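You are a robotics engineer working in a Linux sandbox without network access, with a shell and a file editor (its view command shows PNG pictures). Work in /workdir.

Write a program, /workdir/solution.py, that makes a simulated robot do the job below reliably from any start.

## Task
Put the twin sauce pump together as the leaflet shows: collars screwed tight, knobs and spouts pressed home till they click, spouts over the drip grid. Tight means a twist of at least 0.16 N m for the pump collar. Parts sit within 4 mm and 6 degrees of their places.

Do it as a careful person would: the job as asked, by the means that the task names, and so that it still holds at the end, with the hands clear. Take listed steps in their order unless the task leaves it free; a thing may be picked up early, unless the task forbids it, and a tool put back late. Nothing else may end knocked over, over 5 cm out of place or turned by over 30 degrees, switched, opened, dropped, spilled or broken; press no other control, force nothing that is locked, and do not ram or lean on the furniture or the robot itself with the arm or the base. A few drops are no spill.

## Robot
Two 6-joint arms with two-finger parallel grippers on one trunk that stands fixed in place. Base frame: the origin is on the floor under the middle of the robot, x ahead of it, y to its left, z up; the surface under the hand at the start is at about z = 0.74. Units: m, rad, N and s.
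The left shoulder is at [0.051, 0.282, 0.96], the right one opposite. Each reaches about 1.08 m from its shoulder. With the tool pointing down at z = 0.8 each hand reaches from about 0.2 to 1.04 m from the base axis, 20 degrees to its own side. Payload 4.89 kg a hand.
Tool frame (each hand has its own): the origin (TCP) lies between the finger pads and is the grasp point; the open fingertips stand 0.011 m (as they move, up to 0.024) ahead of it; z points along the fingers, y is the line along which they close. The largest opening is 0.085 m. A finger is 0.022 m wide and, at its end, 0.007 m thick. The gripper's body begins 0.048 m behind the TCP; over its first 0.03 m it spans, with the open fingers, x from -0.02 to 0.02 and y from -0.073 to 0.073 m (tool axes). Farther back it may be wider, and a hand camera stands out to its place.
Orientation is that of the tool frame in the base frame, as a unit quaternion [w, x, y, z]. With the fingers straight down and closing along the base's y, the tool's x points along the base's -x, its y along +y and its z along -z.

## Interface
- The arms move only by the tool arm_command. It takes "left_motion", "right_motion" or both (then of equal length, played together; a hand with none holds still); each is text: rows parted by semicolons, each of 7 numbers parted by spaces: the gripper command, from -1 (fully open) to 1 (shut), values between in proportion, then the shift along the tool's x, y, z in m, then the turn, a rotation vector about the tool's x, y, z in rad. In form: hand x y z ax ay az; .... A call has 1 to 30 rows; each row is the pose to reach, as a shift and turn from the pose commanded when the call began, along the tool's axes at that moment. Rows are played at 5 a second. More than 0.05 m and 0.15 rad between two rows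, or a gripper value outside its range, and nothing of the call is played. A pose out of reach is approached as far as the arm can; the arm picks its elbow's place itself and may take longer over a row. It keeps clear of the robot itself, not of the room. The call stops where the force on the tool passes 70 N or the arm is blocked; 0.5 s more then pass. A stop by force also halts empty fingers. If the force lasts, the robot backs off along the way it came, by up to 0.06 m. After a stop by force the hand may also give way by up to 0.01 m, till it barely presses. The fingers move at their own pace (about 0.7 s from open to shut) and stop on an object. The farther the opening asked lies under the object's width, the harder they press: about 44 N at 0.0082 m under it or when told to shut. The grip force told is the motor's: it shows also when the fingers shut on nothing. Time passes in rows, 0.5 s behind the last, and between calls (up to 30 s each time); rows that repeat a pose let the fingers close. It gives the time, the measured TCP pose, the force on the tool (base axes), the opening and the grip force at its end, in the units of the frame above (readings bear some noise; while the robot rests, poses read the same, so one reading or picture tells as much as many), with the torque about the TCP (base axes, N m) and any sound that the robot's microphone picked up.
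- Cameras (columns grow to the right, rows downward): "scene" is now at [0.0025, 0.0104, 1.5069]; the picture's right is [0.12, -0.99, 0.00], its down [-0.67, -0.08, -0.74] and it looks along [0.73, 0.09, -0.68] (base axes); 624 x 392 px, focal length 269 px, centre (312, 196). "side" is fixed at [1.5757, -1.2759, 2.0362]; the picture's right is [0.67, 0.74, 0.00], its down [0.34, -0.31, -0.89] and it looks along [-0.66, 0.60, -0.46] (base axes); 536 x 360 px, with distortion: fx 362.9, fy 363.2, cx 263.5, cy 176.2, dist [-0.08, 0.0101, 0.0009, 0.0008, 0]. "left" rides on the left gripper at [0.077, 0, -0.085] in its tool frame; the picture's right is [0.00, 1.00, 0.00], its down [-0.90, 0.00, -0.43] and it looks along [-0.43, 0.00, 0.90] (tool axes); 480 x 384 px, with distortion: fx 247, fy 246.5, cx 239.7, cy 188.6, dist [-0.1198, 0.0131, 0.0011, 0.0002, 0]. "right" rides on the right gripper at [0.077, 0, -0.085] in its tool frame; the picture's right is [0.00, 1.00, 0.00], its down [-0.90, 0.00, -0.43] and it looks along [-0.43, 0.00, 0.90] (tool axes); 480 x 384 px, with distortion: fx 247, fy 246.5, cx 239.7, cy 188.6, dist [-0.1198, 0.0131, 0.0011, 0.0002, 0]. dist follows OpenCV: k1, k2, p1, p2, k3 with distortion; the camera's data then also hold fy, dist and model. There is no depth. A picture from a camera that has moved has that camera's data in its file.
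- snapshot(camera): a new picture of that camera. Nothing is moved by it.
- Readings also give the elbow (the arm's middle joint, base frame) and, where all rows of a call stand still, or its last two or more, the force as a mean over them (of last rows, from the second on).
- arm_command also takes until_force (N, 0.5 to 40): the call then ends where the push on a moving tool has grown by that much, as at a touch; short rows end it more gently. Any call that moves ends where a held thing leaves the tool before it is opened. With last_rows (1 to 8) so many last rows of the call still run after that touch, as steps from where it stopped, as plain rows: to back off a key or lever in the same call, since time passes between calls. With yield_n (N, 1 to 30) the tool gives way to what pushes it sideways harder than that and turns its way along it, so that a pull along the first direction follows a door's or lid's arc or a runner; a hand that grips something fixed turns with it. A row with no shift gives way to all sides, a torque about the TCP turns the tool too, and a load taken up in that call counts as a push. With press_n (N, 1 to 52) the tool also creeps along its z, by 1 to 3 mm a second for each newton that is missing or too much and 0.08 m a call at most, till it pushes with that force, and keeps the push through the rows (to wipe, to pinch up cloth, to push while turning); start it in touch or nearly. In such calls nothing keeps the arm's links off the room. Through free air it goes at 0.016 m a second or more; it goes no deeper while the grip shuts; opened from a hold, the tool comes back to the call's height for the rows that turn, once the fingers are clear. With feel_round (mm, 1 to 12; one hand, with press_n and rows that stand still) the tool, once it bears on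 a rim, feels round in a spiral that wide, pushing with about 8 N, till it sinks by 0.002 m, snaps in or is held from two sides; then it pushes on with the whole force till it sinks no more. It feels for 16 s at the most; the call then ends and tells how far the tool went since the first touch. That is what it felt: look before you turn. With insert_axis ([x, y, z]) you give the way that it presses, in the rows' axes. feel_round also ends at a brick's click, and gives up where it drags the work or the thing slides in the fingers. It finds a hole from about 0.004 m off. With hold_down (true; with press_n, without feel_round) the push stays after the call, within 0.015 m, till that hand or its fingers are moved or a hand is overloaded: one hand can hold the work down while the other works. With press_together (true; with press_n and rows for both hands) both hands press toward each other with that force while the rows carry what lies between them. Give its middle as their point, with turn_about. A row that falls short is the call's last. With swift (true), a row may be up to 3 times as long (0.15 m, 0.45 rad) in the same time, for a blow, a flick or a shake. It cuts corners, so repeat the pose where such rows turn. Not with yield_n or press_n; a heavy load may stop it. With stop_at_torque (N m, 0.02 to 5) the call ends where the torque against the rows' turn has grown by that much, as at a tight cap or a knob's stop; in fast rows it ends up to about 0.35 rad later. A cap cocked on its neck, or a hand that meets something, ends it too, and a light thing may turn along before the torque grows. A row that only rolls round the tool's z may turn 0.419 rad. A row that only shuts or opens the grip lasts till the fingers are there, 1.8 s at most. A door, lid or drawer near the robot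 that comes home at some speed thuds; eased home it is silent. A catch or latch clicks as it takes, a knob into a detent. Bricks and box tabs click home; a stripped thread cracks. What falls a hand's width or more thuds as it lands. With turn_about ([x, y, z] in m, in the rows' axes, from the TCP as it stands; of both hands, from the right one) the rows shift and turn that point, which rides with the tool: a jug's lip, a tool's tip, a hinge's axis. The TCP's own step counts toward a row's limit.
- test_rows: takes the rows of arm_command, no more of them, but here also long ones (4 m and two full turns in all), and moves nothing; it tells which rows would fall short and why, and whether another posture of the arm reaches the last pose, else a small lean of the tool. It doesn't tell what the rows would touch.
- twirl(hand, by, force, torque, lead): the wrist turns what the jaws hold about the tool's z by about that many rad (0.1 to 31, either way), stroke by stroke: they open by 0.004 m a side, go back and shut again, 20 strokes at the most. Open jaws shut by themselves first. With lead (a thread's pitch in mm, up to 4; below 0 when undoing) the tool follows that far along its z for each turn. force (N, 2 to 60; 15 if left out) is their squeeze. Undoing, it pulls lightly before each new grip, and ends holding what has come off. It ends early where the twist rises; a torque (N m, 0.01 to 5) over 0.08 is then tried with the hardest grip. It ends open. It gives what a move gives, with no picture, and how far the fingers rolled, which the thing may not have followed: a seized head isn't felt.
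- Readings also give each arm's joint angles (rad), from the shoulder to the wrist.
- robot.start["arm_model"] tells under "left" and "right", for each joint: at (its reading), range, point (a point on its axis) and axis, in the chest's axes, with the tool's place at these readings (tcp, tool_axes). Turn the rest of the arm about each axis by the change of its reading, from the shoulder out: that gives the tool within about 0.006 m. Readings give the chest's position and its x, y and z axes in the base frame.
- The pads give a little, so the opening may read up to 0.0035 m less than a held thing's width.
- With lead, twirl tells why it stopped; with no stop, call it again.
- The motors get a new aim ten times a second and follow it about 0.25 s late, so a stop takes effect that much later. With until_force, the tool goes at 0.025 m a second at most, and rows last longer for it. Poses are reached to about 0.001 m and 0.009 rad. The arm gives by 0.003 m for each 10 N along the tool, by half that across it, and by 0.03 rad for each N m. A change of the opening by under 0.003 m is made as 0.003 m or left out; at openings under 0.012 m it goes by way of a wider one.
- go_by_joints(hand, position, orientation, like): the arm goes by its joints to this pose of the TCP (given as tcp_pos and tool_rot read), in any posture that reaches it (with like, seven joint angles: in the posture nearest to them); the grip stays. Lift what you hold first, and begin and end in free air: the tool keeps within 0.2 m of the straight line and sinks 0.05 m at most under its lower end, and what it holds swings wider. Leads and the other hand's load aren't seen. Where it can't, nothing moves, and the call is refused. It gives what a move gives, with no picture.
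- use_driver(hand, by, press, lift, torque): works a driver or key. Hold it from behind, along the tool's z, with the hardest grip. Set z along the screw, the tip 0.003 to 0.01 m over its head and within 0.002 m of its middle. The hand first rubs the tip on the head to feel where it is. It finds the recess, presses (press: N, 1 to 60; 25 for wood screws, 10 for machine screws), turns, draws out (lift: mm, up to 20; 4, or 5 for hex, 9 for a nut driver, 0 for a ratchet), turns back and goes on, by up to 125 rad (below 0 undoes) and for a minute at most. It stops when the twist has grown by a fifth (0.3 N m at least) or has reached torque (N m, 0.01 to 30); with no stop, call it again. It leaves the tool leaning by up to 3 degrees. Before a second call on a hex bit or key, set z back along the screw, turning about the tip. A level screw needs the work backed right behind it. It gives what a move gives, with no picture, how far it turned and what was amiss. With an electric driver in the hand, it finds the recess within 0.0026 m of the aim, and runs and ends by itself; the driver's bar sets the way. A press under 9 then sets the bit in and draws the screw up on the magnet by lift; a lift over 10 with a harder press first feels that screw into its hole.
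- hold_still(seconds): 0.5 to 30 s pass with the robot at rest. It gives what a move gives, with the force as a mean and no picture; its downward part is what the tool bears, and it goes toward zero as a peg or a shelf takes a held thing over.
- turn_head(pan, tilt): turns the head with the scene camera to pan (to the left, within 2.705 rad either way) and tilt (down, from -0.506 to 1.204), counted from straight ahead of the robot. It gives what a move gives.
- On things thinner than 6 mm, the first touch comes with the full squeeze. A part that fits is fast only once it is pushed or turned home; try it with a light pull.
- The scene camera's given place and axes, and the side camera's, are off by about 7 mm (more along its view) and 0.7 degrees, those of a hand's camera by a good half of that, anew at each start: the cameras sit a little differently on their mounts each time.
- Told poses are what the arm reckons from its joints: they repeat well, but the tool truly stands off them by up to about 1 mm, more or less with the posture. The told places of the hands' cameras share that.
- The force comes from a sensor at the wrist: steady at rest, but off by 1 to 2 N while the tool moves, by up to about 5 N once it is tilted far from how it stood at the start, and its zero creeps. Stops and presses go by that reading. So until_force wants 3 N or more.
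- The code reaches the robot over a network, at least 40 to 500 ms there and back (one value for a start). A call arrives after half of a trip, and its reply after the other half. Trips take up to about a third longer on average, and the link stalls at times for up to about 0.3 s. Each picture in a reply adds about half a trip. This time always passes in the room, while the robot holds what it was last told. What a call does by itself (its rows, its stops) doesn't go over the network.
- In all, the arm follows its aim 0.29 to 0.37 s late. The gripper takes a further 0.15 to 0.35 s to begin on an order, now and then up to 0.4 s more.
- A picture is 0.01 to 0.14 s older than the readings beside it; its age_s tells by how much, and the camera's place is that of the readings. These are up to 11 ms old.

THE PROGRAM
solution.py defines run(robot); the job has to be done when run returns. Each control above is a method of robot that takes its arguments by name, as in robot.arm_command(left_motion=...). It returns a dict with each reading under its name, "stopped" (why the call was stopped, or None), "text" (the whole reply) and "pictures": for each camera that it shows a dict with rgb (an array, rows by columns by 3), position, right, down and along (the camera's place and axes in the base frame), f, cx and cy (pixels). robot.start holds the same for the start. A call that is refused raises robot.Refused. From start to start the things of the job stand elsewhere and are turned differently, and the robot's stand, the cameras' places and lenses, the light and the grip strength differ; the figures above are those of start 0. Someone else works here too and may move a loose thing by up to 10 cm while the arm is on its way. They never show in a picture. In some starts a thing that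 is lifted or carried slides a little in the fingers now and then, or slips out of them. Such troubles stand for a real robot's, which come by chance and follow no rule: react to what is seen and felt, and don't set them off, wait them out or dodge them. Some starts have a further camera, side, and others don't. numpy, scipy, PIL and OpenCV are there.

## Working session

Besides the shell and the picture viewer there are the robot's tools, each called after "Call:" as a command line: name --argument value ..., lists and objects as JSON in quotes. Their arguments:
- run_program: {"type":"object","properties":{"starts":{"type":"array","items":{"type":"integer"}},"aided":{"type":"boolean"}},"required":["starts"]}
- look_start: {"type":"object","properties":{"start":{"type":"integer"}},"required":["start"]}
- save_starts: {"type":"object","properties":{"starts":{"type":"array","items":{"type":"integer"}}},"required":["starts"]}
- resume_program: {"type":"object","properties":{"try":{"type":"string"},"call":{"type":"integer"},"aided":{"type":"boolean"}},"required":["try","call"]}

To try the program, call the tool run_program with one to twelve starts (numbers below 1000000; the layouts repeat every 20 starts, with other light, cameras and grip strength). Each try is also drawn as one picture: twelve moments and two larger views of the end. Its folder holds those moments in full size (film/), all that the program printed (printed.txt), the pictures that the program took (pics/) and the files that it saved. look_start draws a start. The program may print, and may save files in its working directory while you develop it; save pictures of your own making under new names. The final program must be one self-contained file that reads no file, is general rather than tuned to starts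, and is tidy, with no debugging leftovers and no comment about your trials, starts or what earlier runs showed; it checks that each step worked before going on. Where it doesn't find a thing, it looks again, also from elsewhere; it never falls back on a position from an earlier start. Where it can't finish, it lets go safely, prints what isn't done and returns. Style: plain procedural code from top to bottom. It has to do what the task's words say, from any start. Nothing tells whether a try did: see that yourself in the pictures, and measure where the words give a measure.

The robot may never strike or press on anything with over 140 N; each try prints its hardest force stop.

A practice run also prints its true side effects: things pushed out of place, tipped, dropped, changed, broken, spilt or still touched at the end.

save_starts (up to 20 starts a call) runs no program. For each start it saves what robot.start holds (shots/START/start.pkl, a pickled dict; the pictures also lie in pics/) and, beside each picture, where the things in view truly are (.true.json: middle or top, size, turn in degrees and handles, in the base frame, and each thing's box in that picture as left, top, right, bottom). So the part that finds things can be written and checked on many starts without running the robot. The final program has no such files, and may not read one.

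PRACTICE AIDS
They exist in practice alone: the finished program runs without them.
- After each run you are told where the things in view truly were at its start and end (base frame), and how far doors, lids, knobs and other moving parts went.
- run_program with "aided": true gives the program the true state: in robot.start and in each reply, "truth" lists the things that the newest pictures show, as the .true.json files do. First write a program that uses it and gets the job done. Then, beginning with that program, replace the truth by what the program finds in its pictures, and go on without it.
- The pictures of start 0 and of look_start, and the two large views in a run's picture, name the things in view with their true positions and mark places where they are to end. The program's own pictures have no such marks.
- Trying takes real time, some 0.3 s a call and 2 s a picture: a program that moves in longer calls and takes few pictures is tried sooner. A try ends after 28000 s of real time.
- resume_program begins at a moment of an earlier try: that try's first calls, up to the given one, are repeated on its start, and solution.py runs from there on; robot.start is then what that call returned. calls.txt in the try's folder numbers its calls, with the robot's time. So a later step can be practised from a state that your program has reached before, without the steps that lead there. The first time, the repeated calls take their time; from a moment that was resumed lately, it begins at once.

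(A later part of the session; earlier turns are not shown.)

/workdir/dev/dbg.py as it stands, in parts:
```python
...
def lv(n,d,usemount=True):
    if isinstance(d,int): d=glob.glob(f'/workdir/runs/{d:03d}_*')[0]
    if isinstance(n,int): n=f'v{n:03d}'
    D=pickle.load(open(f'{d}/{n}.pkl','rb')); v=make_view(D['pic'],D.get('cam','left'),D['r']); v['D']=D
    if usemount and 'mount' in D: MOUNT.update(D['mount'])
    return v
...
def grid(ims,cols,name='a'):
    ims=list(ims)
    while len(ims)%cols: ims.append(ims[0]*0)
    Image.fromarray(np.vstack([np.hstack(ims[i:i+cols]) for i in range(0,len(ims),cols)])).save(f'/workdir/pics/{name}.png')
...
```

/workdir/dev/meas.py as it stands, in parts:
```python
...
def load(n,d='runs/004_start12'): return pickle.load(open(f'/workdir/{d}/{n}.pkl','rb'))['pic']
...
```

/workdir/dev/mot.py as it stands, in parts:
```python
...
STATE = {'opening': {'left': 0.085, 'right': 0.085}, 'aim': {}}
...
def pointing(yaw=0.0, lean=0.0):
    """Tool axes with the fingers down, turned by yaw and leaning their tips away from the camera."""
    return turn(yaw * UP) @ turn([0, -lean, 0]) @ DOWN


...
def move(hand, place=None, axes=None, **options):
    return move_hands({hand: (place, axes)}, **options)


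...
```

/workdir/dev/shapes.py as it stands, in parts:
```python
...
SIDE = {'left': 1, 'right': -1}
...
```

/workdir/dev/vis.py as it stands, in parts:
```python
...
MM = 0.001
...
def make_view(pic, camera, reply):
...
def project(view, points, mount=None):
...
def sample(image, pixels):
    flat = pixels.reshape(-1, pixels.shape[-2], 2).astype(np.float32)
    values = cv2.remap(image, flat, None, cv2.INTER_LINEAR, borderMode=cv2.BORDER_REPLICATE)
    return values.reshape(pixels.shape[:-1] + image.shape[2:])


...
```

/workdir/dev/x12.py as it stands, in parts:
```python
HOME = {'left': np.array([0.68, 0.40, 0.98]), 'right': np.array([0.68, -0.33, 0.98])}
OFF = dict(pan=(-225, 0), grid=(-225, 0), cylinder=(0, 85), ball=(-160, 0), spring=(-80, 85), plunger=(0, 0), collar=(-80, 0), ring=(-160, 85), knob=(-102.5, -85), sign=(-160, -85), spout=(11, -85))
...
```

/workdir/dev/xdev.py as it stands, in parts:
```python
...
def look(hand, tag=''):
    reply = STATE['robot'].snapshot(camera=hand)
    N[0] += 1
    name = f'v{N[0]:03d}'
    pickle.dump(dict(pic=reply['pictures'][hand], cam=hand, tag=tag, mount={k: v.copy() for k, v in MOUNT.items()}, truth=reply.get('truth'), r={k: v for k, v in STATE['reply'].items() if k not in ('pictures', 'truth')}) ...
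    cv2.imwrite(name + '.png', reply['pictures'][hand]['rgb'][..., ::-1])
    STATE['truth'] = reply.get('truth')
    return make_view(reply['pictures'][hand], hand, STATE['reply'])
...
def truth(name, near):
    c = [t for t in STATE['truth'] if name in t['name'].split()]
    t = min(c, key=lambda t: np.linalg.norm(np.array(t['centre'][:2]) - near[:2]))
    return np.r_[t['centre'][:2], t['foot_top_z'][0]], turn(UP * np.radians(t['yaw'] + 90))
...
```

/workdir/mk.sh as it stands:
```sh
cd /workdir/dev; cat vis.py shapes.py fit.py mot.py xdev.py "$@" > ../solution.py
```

Call:
resume_program --try "013_start12" --call 522 --aided true

```text
start 12: the program ran to its end; ended at 1078 s after 122 calls; force stops 0; side effects: none; picture: runs/014_start12/film.png
truly, at the start (base frame, m): sauce pump station middle [0.877, 0.049, 0.815], turned -93.0 degrees; pump cylinder middle [0.91, 0.44, 0.788], turned -90.0 degrees; valve ball middle [0.75, 0.355, 0.753], turned -90.0 degrees; pump spring middle [0.83, 0.44, 0.766], turned -90.0 degrees; pump plunger middle [0.91, 0.355, 0.791], turned -90.0 degrees; portion ring middle [0.75, 0.44, 0.751], turned -90.0 degrees; ketchup sign middle [0.75, 0.27, 0.765], turned -90.0 degrees; pump cylinder middle [0.906, -0.167, 0.788], turned -87.0 degrees; valve ball middle [0.751, -0.261, 0.753], turned -87.0 degrees; pump spring middle [0.826, -0.172, 0.766], turned -87.0 degrees; pump plunger middle [0.911, -0.252, 0.791], turned -87.0 degrees; portion ring middle [0.746, -0.176, 0.751], turned -87.0 degrees; mustard sign middle [0.755, -0.346, 0.765], turned -87.0 degrees; drip pan middle [0.685, 0.355, 0.754], turned -90.0 degrees; drip grid middle [0.686, -0.264, 0.76], turned -87.0 degrees; pump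 collar middle [0.83, 0.355, 0.752], turned -90.0 degrees
truly, at the end (base frame, m): sauce pump station middle [0.751, 0.044, 0.815], turned -90.0 degrees; pump plunger middle [0.801, 0.108, 0.9], turned -91.0 degrees; portion ring middle [0.802, 0.108, 0.903], turned -91.0 degrees; ketchup sign middle [0.848, 0.108, 0.896], turned -90.0 degrees; pump cylinder middle [0.801, -0.021, 0.848], turned -90.0 degrees; pump plunger middle [0.8, -0.022, 0.9], turned -90.0 degrees; portion ring middle [0.801, -0.021, 0.903], turned -90.0 degrees; mustard sign middle [0.847, -0.021, 0.896], turned -91.0 degrees; drip pan middle [0.683, 0.044, 0.767], turned -90.0 degrees; drip grid middle [0.686, 0.044, 0.777], turned -90.0 degrees; pump collar middle [0.802, 0.109, 0.888], turned -85.0 degrees; red pump knob middle [0.801, 0.108, 0.95], turned -91.0 degrees; pump spout middle [0.713, 0.11, 0.916], turned -92.0 degrees; pump collar middle [0.801, -0.021, 0.888], turned -91.0 degrees; yellow pump knob middle [0.8, -0.022, 0.95], turned -90.0 degrees; pump spout middle [0.712, -0.02, 0.916], turned -92.0 degrees
-65.  147.6] F [-1.  -0.7  4.7] Tz -0.01 o 0.05  
  press 8 [ 95.4 -65.5 136. ] F [-0.2 -1.5  0.5] Tz 0.01 o 0.05  it sank and bears again, or is held fro ['the right tool went since the first touch: [-0.0009, 0.0006, -0.0117]']
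  open [ 95.4 -65.5 136. ] F [-0.2 -1.4  0.1] Tz 0.02 o 0.0588  
[('ketchup sign', [0.848, 0.109, 0.896], -90.0, 0, [0.875, 0.917]), ('mustard sign', [0.847, -0.021, 0.896], -91.0, 0, [0.875, 0.917])]
spout [920.6 266.  744. ] [ 0.    0.   -2.37] match 0.32 65
 shut [914.9 266.8 825.5] F [1.1 2.  0.5] T [0.14 0.07 0.04] o 0.0118 g 39.0  
 lifted [914.1 266.5 860.5] F [ 0.6  0.  -1. ] T [0.02 0.08 0.01] o 0.0118 g 38.5  
 station [752.1  42.4 739.5] [ 0.    0.   -0.91] match 0.5 413
 in hand [-0.1 -0.4  0.6] [ 0.2  0.1 -0.3] 0.36 41
  lower [ -8.5  65.  137. ] F [-0.8 -0.3  1.5] Tz 0.04 o 0.0118 the force on the tool changed by as much 
  press 4 [ -8.3  65.  136.9] F [-0.4 -0.2  3.1] Tz 0.04 o 0.0118  
  press 8 [ -7.9  64.8 136.8] F [-1.3  0.3  8.4] Tz 0.04 o 0.0118  
  press 12 [ -7.6  64.9 136.7] F [-2.3  0.8 12.2] Tz 0.04 o 0.0118  
  press 16 [ -7.9  66.1 135.5] F [-2.6  3.3 14.3] Tz -0.06 o 0.0118  ['heard: snap']
  press 2 [ -8.   66.1 135.5] F [-0.8  2.5  1.5] Tz -0.06 o 0.0118  
  open [ -8.   65.1 134.8] F [ 0.5 -0.2  0.9] Tz 0.05 o 0.02  
[('pump spout', [0.714, 0.11, 0.916], -92.0, 0, [0.875, 0.957]), ('pump spout', [0.895, -0.338, 0.785], -87.0, 1, [0.743, 0.827])]
spout [ 925.3 -336.7  744. ] [0.   0.   2.91] match 0.36 66
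 shut [ 919.4 -337.   825.5] F [ 0.  -1.   0.1] T [ 0.24 -0.05  0.03] o 0.0118 g 38.8  
 lifted [ 919.1 -337.4  860.3] F [ 0.1 -0.9 -1.1] T [ 0.11 -0.01  0.  ] o 0.0118 g 39.0  
 station [752.   44.2 739.5] [ 0.    0.   -0.35] match 0.41 417
 in hand [0.4 0.4 0.1] [-0.1  0.3 -1.1] 0.3 45
  lower [ -8.7 -65.3 137. ] F [-0.7 -1.3  0.9] Tz 0.04 o 0.0118  the force on the tool changed by as muc 
  press 4 [ -8.6 -65.3 136.9] F [-1.4 -1.4  3.1] Tz 0.04 o 0.0118  
  press 8 [ -8.4 -65.3 136.7] F [-3.6 -1.8  8.1] Tz 0.04 o 0.0118  
  press 12 [ -8.4 -65.3 136.6] F [-3.  -1.9 12. ] Tz 0.03 o 0.0118  
  press 16 [ -8.3 -65.3 136.5] F [-3.2 -1.6 15.2] Tz 0.03 o 0.0118  
  press 20 [ -7.9 -66.  135.6] F [-3.3 -5.7 20.7] Tz 0.13 o 0.0118  ['heard: snap']
  press 2 [ -7.9 -66.  135.6] F [-0.9 -4.2  1.8] Tz 0.13 o 0.0118  
  open [ -7.9 -66.2 135.6] F [ 0.1 -1.5 -0.8] Tz 0.03 o 0.02  
[('pump spout', [0.713, 0.11, 0.916], -92.0, 0, [0.875, 0.957]), ('pump spout', [0.712, -0.02, 0.916], -92.0, 0, [0.875, 0.957])]
```

```bash
cd /workdir; head -32 runs/014_start12/printed.txt | cut -c1-320; tail -1 runs/014_start12/calls.txt
```

```text
sign [751.1 268.4 744. ] [ 0.    0.   -1.67] match 0.54 62
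 shut [751.2 268.4 791.5] F [0.  1.5 1.4] T [ 0.1  -0.05  0.02] o 0.05 g 38.3  
 lifted [750.6 268.1 826. ] F [ 0.3  0.4 -0.2] T [-0.04  0.06  0.01] o 0.05 g 38.9  
stretch 0.7853668670128857 0.7971476689799971
 station [752.   43.2 739.7] [ 0.    0.   -0.95] match 0.46 225
 in hand [-0.2  0.   0.1] [-0.  -0.1  0.9] 0.48 45
  lower [ 96.6  64.9 147.2] F [-0.2 -0.4  1.8] Tz 0.04 o 0.05 the force on the tool changed by as much 
  press 4 [ 96.6  64.9 147.1] F [-0.4 -0.2  5.1] Tz 0.03 o 0.05  
  press 8 [ 95.3  66.2 135.2] F [-0.6  0.2  2.2] Tz 0.01 o 0.05 it sank and bears again, or is held from ['the left tool went since the first touch: [-0.0011, 0.0012, -0.012]']
  open [ 95.3  66.3 135.2] F [-0.2 -0.6  0.1] Tz 0.02 o 0.0588  
[('ketchup sign', [0.848, 0.109, 0.896], -90.0, 0, [0.875, 0.917]), ('mustard sign', [0.755, -0.346, 0.765], -87.0, 0, [0.744, 0.786])]
sign [ 755.3 -345.4  744. ] [0.   0.   3.03] match 0.64 62
 shut [ 755.5 -345.5  790.4] F [-0.1 -2.1  0.8] T [ 0.26 -0.02  0.03] o 0.05 g 38.7  
 lifted [ 755.6 -345.3  825.7] F [-0.3 -0.7 -0.9] T [ 0.08 -0.05 -0.01] o 0.05 g 38.5  
stretch 0.8171243573501653 0.8288438361715705
 station [752.3  44.3 739.5] [ 0.    0.   -0.44] match 0.3 236
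 in hand [-0.1  0.1 -0.2] [-0.  -0.2  0.1] 0.46 45
  lower [ 96.6 -64.9 147.6] F [-0.6 -0.9  0.4] Tz 0.01 o 0.05  the force on the tool changed by as muc 
  press 4 [ 96.8 -65.  147.6] F [-1.  -0.7  4.7] Tz -0.01 o 0.05  
  press 8 [ 95.4 -65.5 136. ] F [-0.2 -1.5  0.5] Tz 0.01 o 0.05  it sank and bears again, or is held fro ['the right tool went since the first touch: [-0.0009, 0.0006, -0.0117]']
  open [ 95.4 -65.5 136. ] F [-0.2 -1.4  0.1] Tz 0.02 o 0.0588  
[('ketchup sign', [0.848, 0.109, 0.896], -90.0, 0, [0.875, 0.917]), ('mustard sign', [0.847, -0.021, 0.896], -91.0, 0, [0.875, 0.917])]
spout [920.6 266.  744. ] [ 0.    0.   -2.37] match 0.32 65
 shut [914.9 266.8 825.5] F [1.1 2.  0.5] T [0.14 0.07 0.04] o 0.0118 g 39.0  
 lifted [914.1 266.5 860.5] F [ 0.6  0.  -1. ] T [0.02 0.08 0.01] o 0.0118 g 38.5  
 station [752.1  42.4 739.5] [ 0.    0.   -0.91] match 0.5 413
 in hand [-0.1 -0.4  0.6] [ 0.2  0.1 -0.3] 0.36 41
  lower [ -8.5  65.  137. ] F [-0.8 -0.3  1.5] Tz 0.04 o 0.0118 the force on the tool changed by as much 
  press 4 [ -8.3  65.  136.9] F [-0.4 -0.2  3.1] Tz 0.04 o 0.0118  
  press 8 [ -7.9  64.8 136.8] F [-1.3  0.3  8.4] Tz 0.04 o 0.0118  
  press 12 [ -7.6  64.9 136.7] F [-2.3  0.8 12.2] Tz 0.04 o 0.0118  
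  press 16 [ -7.9  66.1 135.5] F [-2.6  3.3 14.3] Tz -0.06 o 0.0118  ['heard: snap']
644 1078.4 s arm_command
```

```bash
cd /workdir/dev
python3 -c "
exec(open('dbg.py').read())
ims=[np.ascontiguousarray(lv(n,14)['rgb'][::-1,::-1]) for n in (1,2,3,7,8,9,11,12)]+[np.ascontiguousarray(lv(n,13)['rgb'][::-1,::-1]) for n in (5,6,11,12)]
grid(ims,4)
"
```

```text
(no output)
```

View /workdir/pics/a.png

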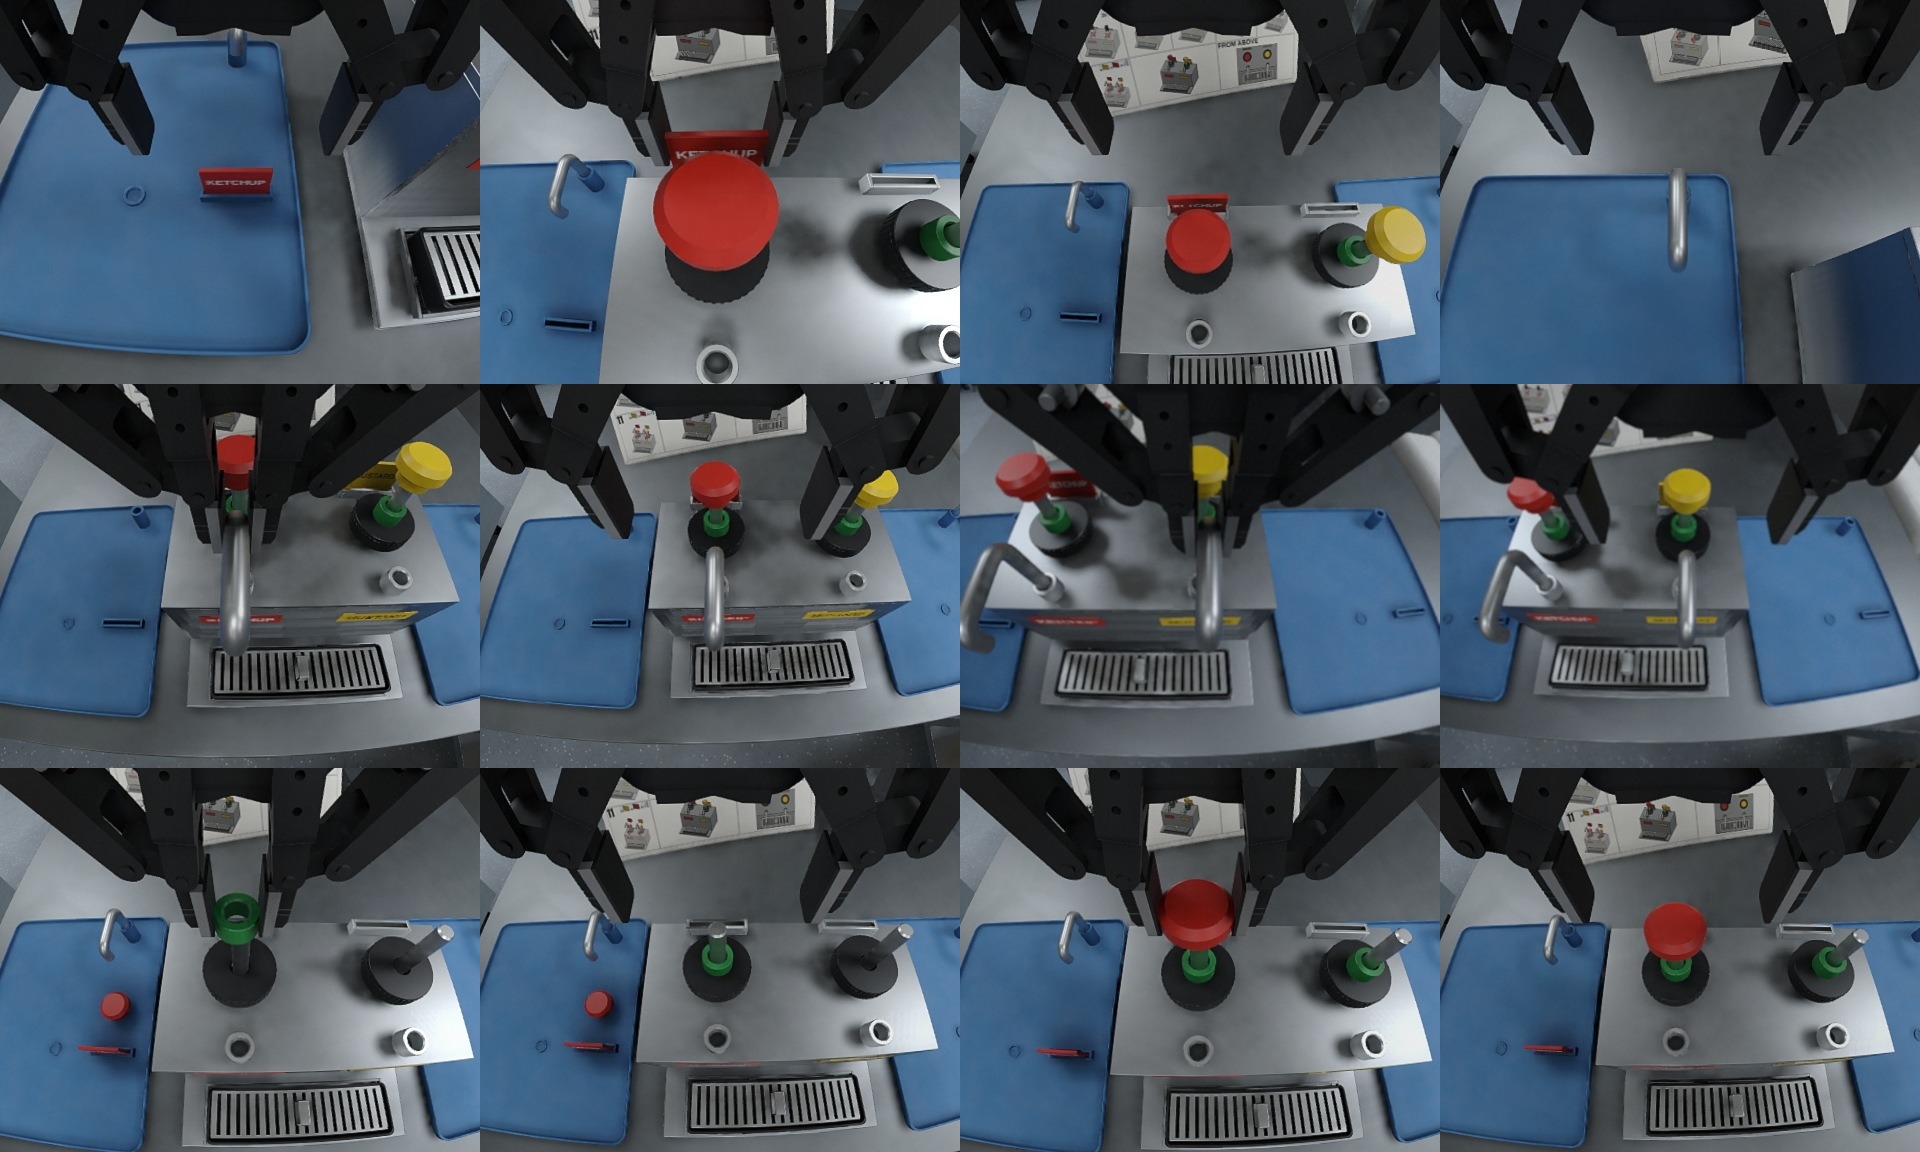

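```bash
cd /workdir/dev; cat > t2.py <<'E'
exec(open('dbg.py').read())
import json
ims=[]
for s in range(20):
    S=pickle.load(open(f'../shots/{s}/start.pkl','rb')); T=json.load(open(f'../shots/{s}/pics/000_scene.true.json'))['things']
    v=make_view(S['pictures']['scene'],'scene',S)
    X,Y=np.meshgrid(np.arange(1.15,0.5,-0.003),np.arange(0.65,-0.55,-0.003),indexing='ij')
    top=sample(v['rgb'],project(v,np.dstack([X,Y,0*X+0.744])))
    ims.append(top)
    g=lambda n:[t for t in T if n in t['name']]
    pl=g('plunger')
    print(s,'st',g('station')[0]['centre'],g('station')[0]['yaw'],'ket',g('ketchup')[0]['centre'][1],'pan',g('pan')[0]['centre'],[ (t['centre'][:2],t['yaw'],t['foot_top_z'][0]) for t in pl],np.round(S['left_tcp_pos'],2),np.round(S['right_tcp_pos'],2))
grid(ims,5)
E
python3 t2.py
```

```text
0 st [0.957, 0.061, 0.815] -90.0 ket 0.27 pan [0.685, 0.355, 0.754] [([0.91, 0.355], -90.0, 0.744), ([0.91, -0.255], -90.0, 0.744)] [0.55 0.25 1.09] [ 0.62 -0.22  1.06]
1 st [0.92, 0.049, 0.815] -93.0 ket 0.27 pan [0.685, 0.355, 0.754] [([0.91, 0.355], -90.0, 0.744), ([0.91, -0.258], -91.0, 0.744)] [0.66 0.25 1.03] [ 0.65 -0.3   1.08]
2 st [0.888, 0.058, 0.815] -95.0 ket 0.269 pan [0.679, 0.351, 0.754] [([0.904, 0.363], -87.0, 0.744), ([0.909, -0.256], -87.0, 0.744)] [0.58 0.29 1.1 ] [ 0.61 -0.31  1.12]
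3 st [0.893, 0.06, 0.815] -95.0 ket 0.27 pan [0.685, 0.355, 0.754] [([0.91, 0.355], -90.0, 0.744), ([0.91, -0.255], -90.0, 0.744)] [0.66 0.3  1.04] [ 0.56 -0.23  1.05]
4 st [0.957, 0.048, 0.815] -92.0 ket 0.269 pan [0.687, 0.354, 0.754] [([0.912, 0.354], -90.0, 0.744), ([0.91, -0.255], -90.0, 0.744)] [0.58 0.27 1.05] [ 0.6  -0.24  1.09]
5 st [0.947, 0.061, 0.815] -93.0 ket 0.27 pan [0.685, 0.355, 0.754] [([0.91, 0.355], -90.0, 0.744), ([0.91, -0.255], -90.0, 0.744)] [0.56 0.21 1.07] [ 0.52 -0.22  1.08]
6 st [0.905, 0.068, 0.815] -88.0 ket 0.27 pan [0.685, 0.355, 0.754] [([0.91, 0.355], -90.0, 0.744), ([0.913, -0.268], -91.0, 0.744)] [0.53 0.17 1.1 ] [ 0.52 -0.2   1.12]
7 st [0.934, 0.061, 0.815] -85.0 ket 0.278 pan [0.686, 0.365, 0.754] [([0.91, 0.358], -92.0, 0.744), ([0.911, -0.257], -89.0, 0.744)] [0.54 0.16 1.09] [ 0.55 -0.23  1.06]
8 st [0.916, 0.057, 0.815] -83.0 ket 0.271 pan [0.683, 0.357, 0.754] [([0.908, 0.355], -90.0, 0.744), ([0.91, -0.255], -90.0, 0.744)] [0.64 0.29 1.09] [ 0.61 -0.3   1.08]
9 st [0.905, 0.051, 0.815] -89.0 ket 0.27 pan [0.685, 0.355, 0.754] [([0.91, 0.355], -90.0, 0.744), ([0.91, -0.255], -90.0, 0.744)] [0.59 0.17 1.03] [ 0.58 -0.26  1.12]
10 st [0.942, 0.054, 0.815] -84.0 ket 0.27 pan [0.685, 0.355, 0.754] [([0.91, 0.355], -90.0, 0.744), ([0.91, -0.255], -90.0, 0.744)] [0.52 0.22 1.07] [ 0.62 -0.25  1.04]
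11 st [0.892, 0.059, 0.815] -88.0 ket 0.27 pan [0.685, 0.355, 0.754] [([0.91, 0.355], -90.0, 0.744), ([0.915, -0.255], -90.0, 0.744)] [0.53 0.17 1.08] [ 0.67 -0.39  1.04]
12 st [0.877, 0.049, 0.815] -93.0 ket 0.27 pan [0.685, 0.355, 0.754] [([0.91, 0.355], -90.0, 0.744), ([0.911, -0.252], -87.0, 0.744)] [0.53 0.19 1.07] [ 0.64 -0.35  1.13]
13 st [1.0, 0.056, 0.815] -80.0 ket 0.27 pan [0.685, 0.355, 0.754] [([0.91, 0.355], -90.0, 0.744), ([0.915, -0.267], -91.0, 0.744)] [0.66 0.25 1.04] [ 0.49 -0.28  1.11]
14 st [0.878, 0.048, 0.815] -82.0 ket 0.27 pan [0.685, 0.355, 0.754] [([0.91, 0.355], -90.0, 0.744), ([0.91, -0.255], -90.0, 0.744)] [0.6  0.26 1.09] [ 0.48 -0.28  1.11]
15 st [0.867, 0.061, 0.815] -86.0 ket 0.271 pan [0.685, 0.356, 0.754] [([0.91, 0.356], -90.0, 0.744), ([0.91, -0.255], -90.0, 0.744)] [0.54 0.15 1.08] [ 0.69 -0.34  1.05]
16 st [0.948, 0.046, 0.815] -90.0 ket 0.27 pan [0.683, 0.354, 0.754] [([0.908, 0.357], -89.0, 0.744), ([0.91, -0.255], -90.0, 0.744)] [0.66 0.23 1.06] [ 0.53 -0.31  1.08]
17 st [0.951, 0.051, 0.815] -77.0 ket 0.27 pan [0.685, 0.355, 0.754] [([0.91, 0.355], -90.0, 0.744), ([0.907, -0.256], -87.0, 0.744)] [0.51 0.23 1.11] [ 0.58 -0.25  1.13]
18 st [0.914, 0.065, 0.815] -84.0 ket 0.27 pan [0.685, 0.355, 0.754] [([0.91, 0.355], -90.0, 0.744), ([0.91, -0.255], -90.0, 0.744)] [0.53 0.17 1.13] [ 0.59 -0.21  1.1 ]
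19 st [0.974, 0.064, 0.815] -93.0 ket 0.27 pan [0.685, 0.355, 0.754] [([0.91, 0.355], -90.0, 0.744), ([0.91, -0.255], -90.0, 0.744)] [0.59 0.21 1.06] [ 0.54 -0.27  1.03]
```

View /workdir/pics/a.png

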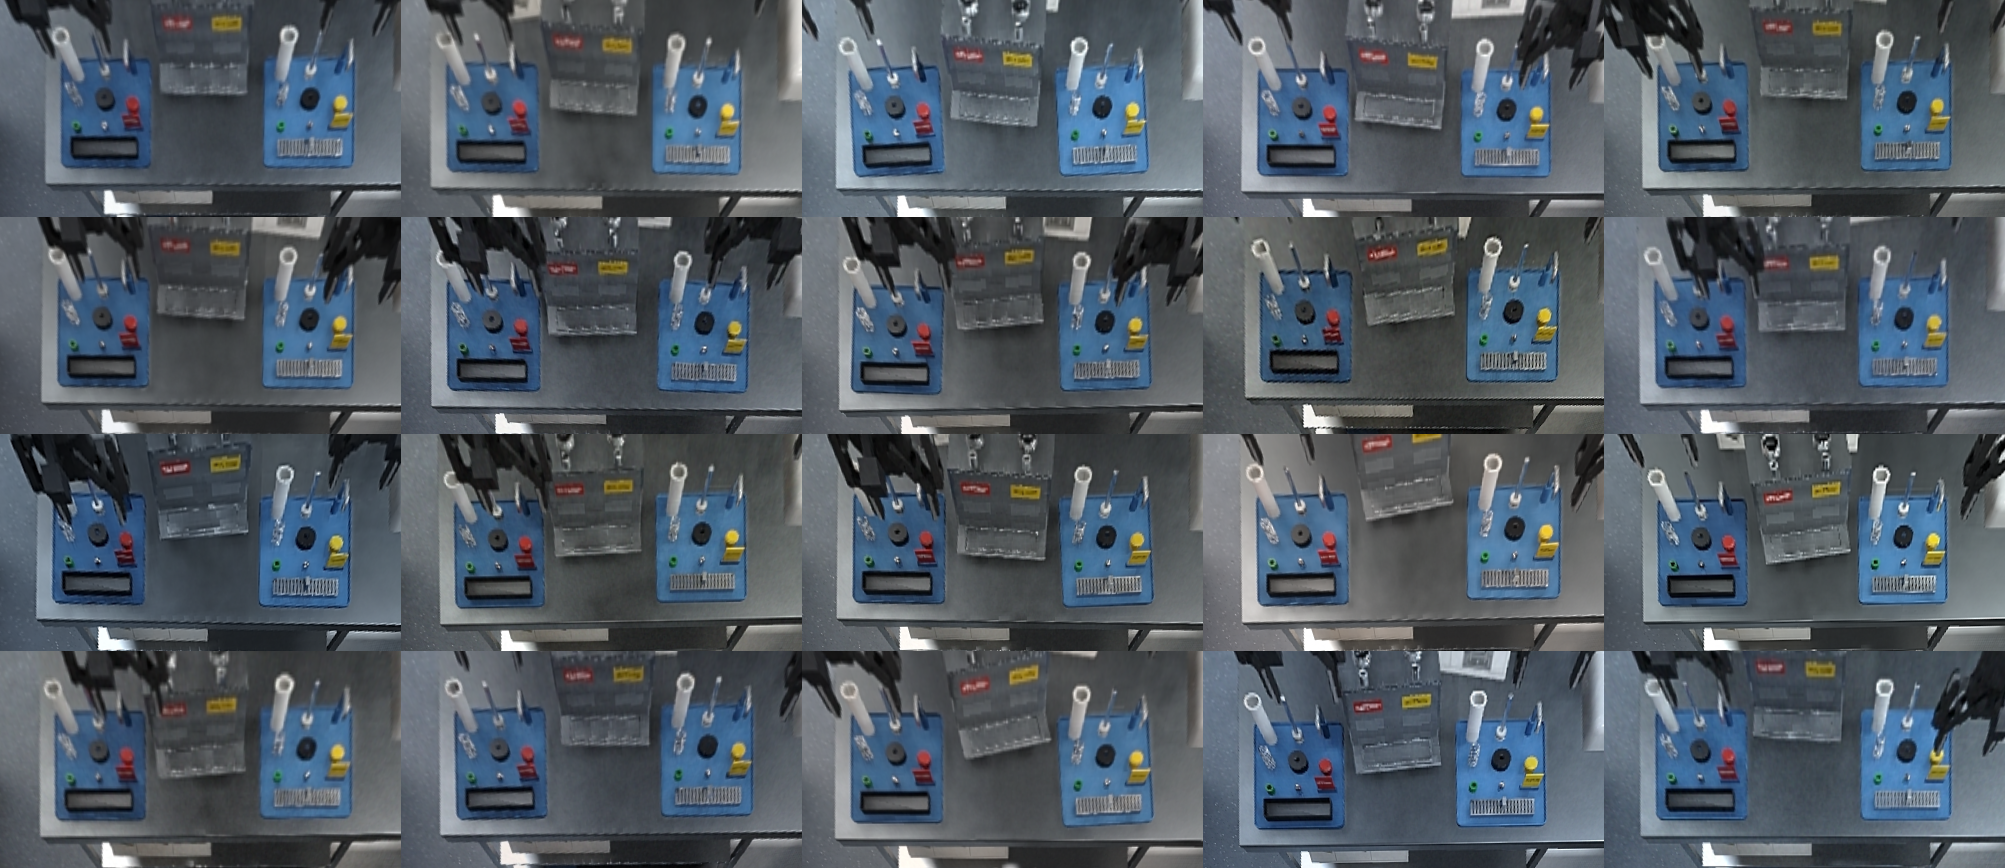

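```bash
cd /workdir/dev
cat > e11.py <<'E'

def run(robot):
    STATE.update(robot=robot, reply=robot.start, truth=robot.start['truth'])
    T0 = robot.start['truth']
    for hand, y in (('left', 0.355), ('right', -0.255)):
        STATE['truth'] = T0
        p, R = truth('plunger', np.array([0.9, y]))
        C = p + R @ [-0.115, 0, 0]
        for d, yaw, lean in (((-0.02, 0, 0.26), 0, 0), ((0.03, 0, 0.15), 0, 0), ((0.03, 0.02, 0.17), 1.3, 0), ((0.03, -0.02, 0.17), -1.3, 0), ((-0.12, 0, 0.14), 0, 0.35)):
            move(hand, C + d, pointing(yaw, lean)); look(hand, 'cal')
        for name, z, yaw in (('pan', 0.09, -1.57 * SIDE[hand]), ('pan', 0.09, 0), ('ring', 0.09, 0), ('ball', 0.09, 0), ('sign', 0.1, 0), ('knob', 0.1, 0), ('collar', 0.1, 0), ('spring', 0.125, 0), ('cylinder', 0.15, 0), ('plunger', 0.15, 0), ('spout', 0.14, 0)):
            move(hand, p + R @ np.r_[OFF[name], 0] * MM + [-0.01, 0, z], pointing(yaw)); look(hand, name)
        move(hand, np.array([0.75, y, 0.99]), pointing())
        move(hand, np.array([0.68, 0.05, 0.99]), pointing(0, 0.3)); look(hand, 'station')
        STATE['truth'] = T0
        p, R = truth('station', np.zeros(2))
        move(hand, p + R @ [-0.09, 0.04 * SIDE[hand], 0.22], pointing(0, 0.35)); look(hand, 'station')
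        move(hand, HOME[hand], pointing())
    pickle.dump(T0, open('truth0.pk', 'wb'))
E
cd ..; sh mk.sh x12.py e11.py
```

```text
(no output)
```

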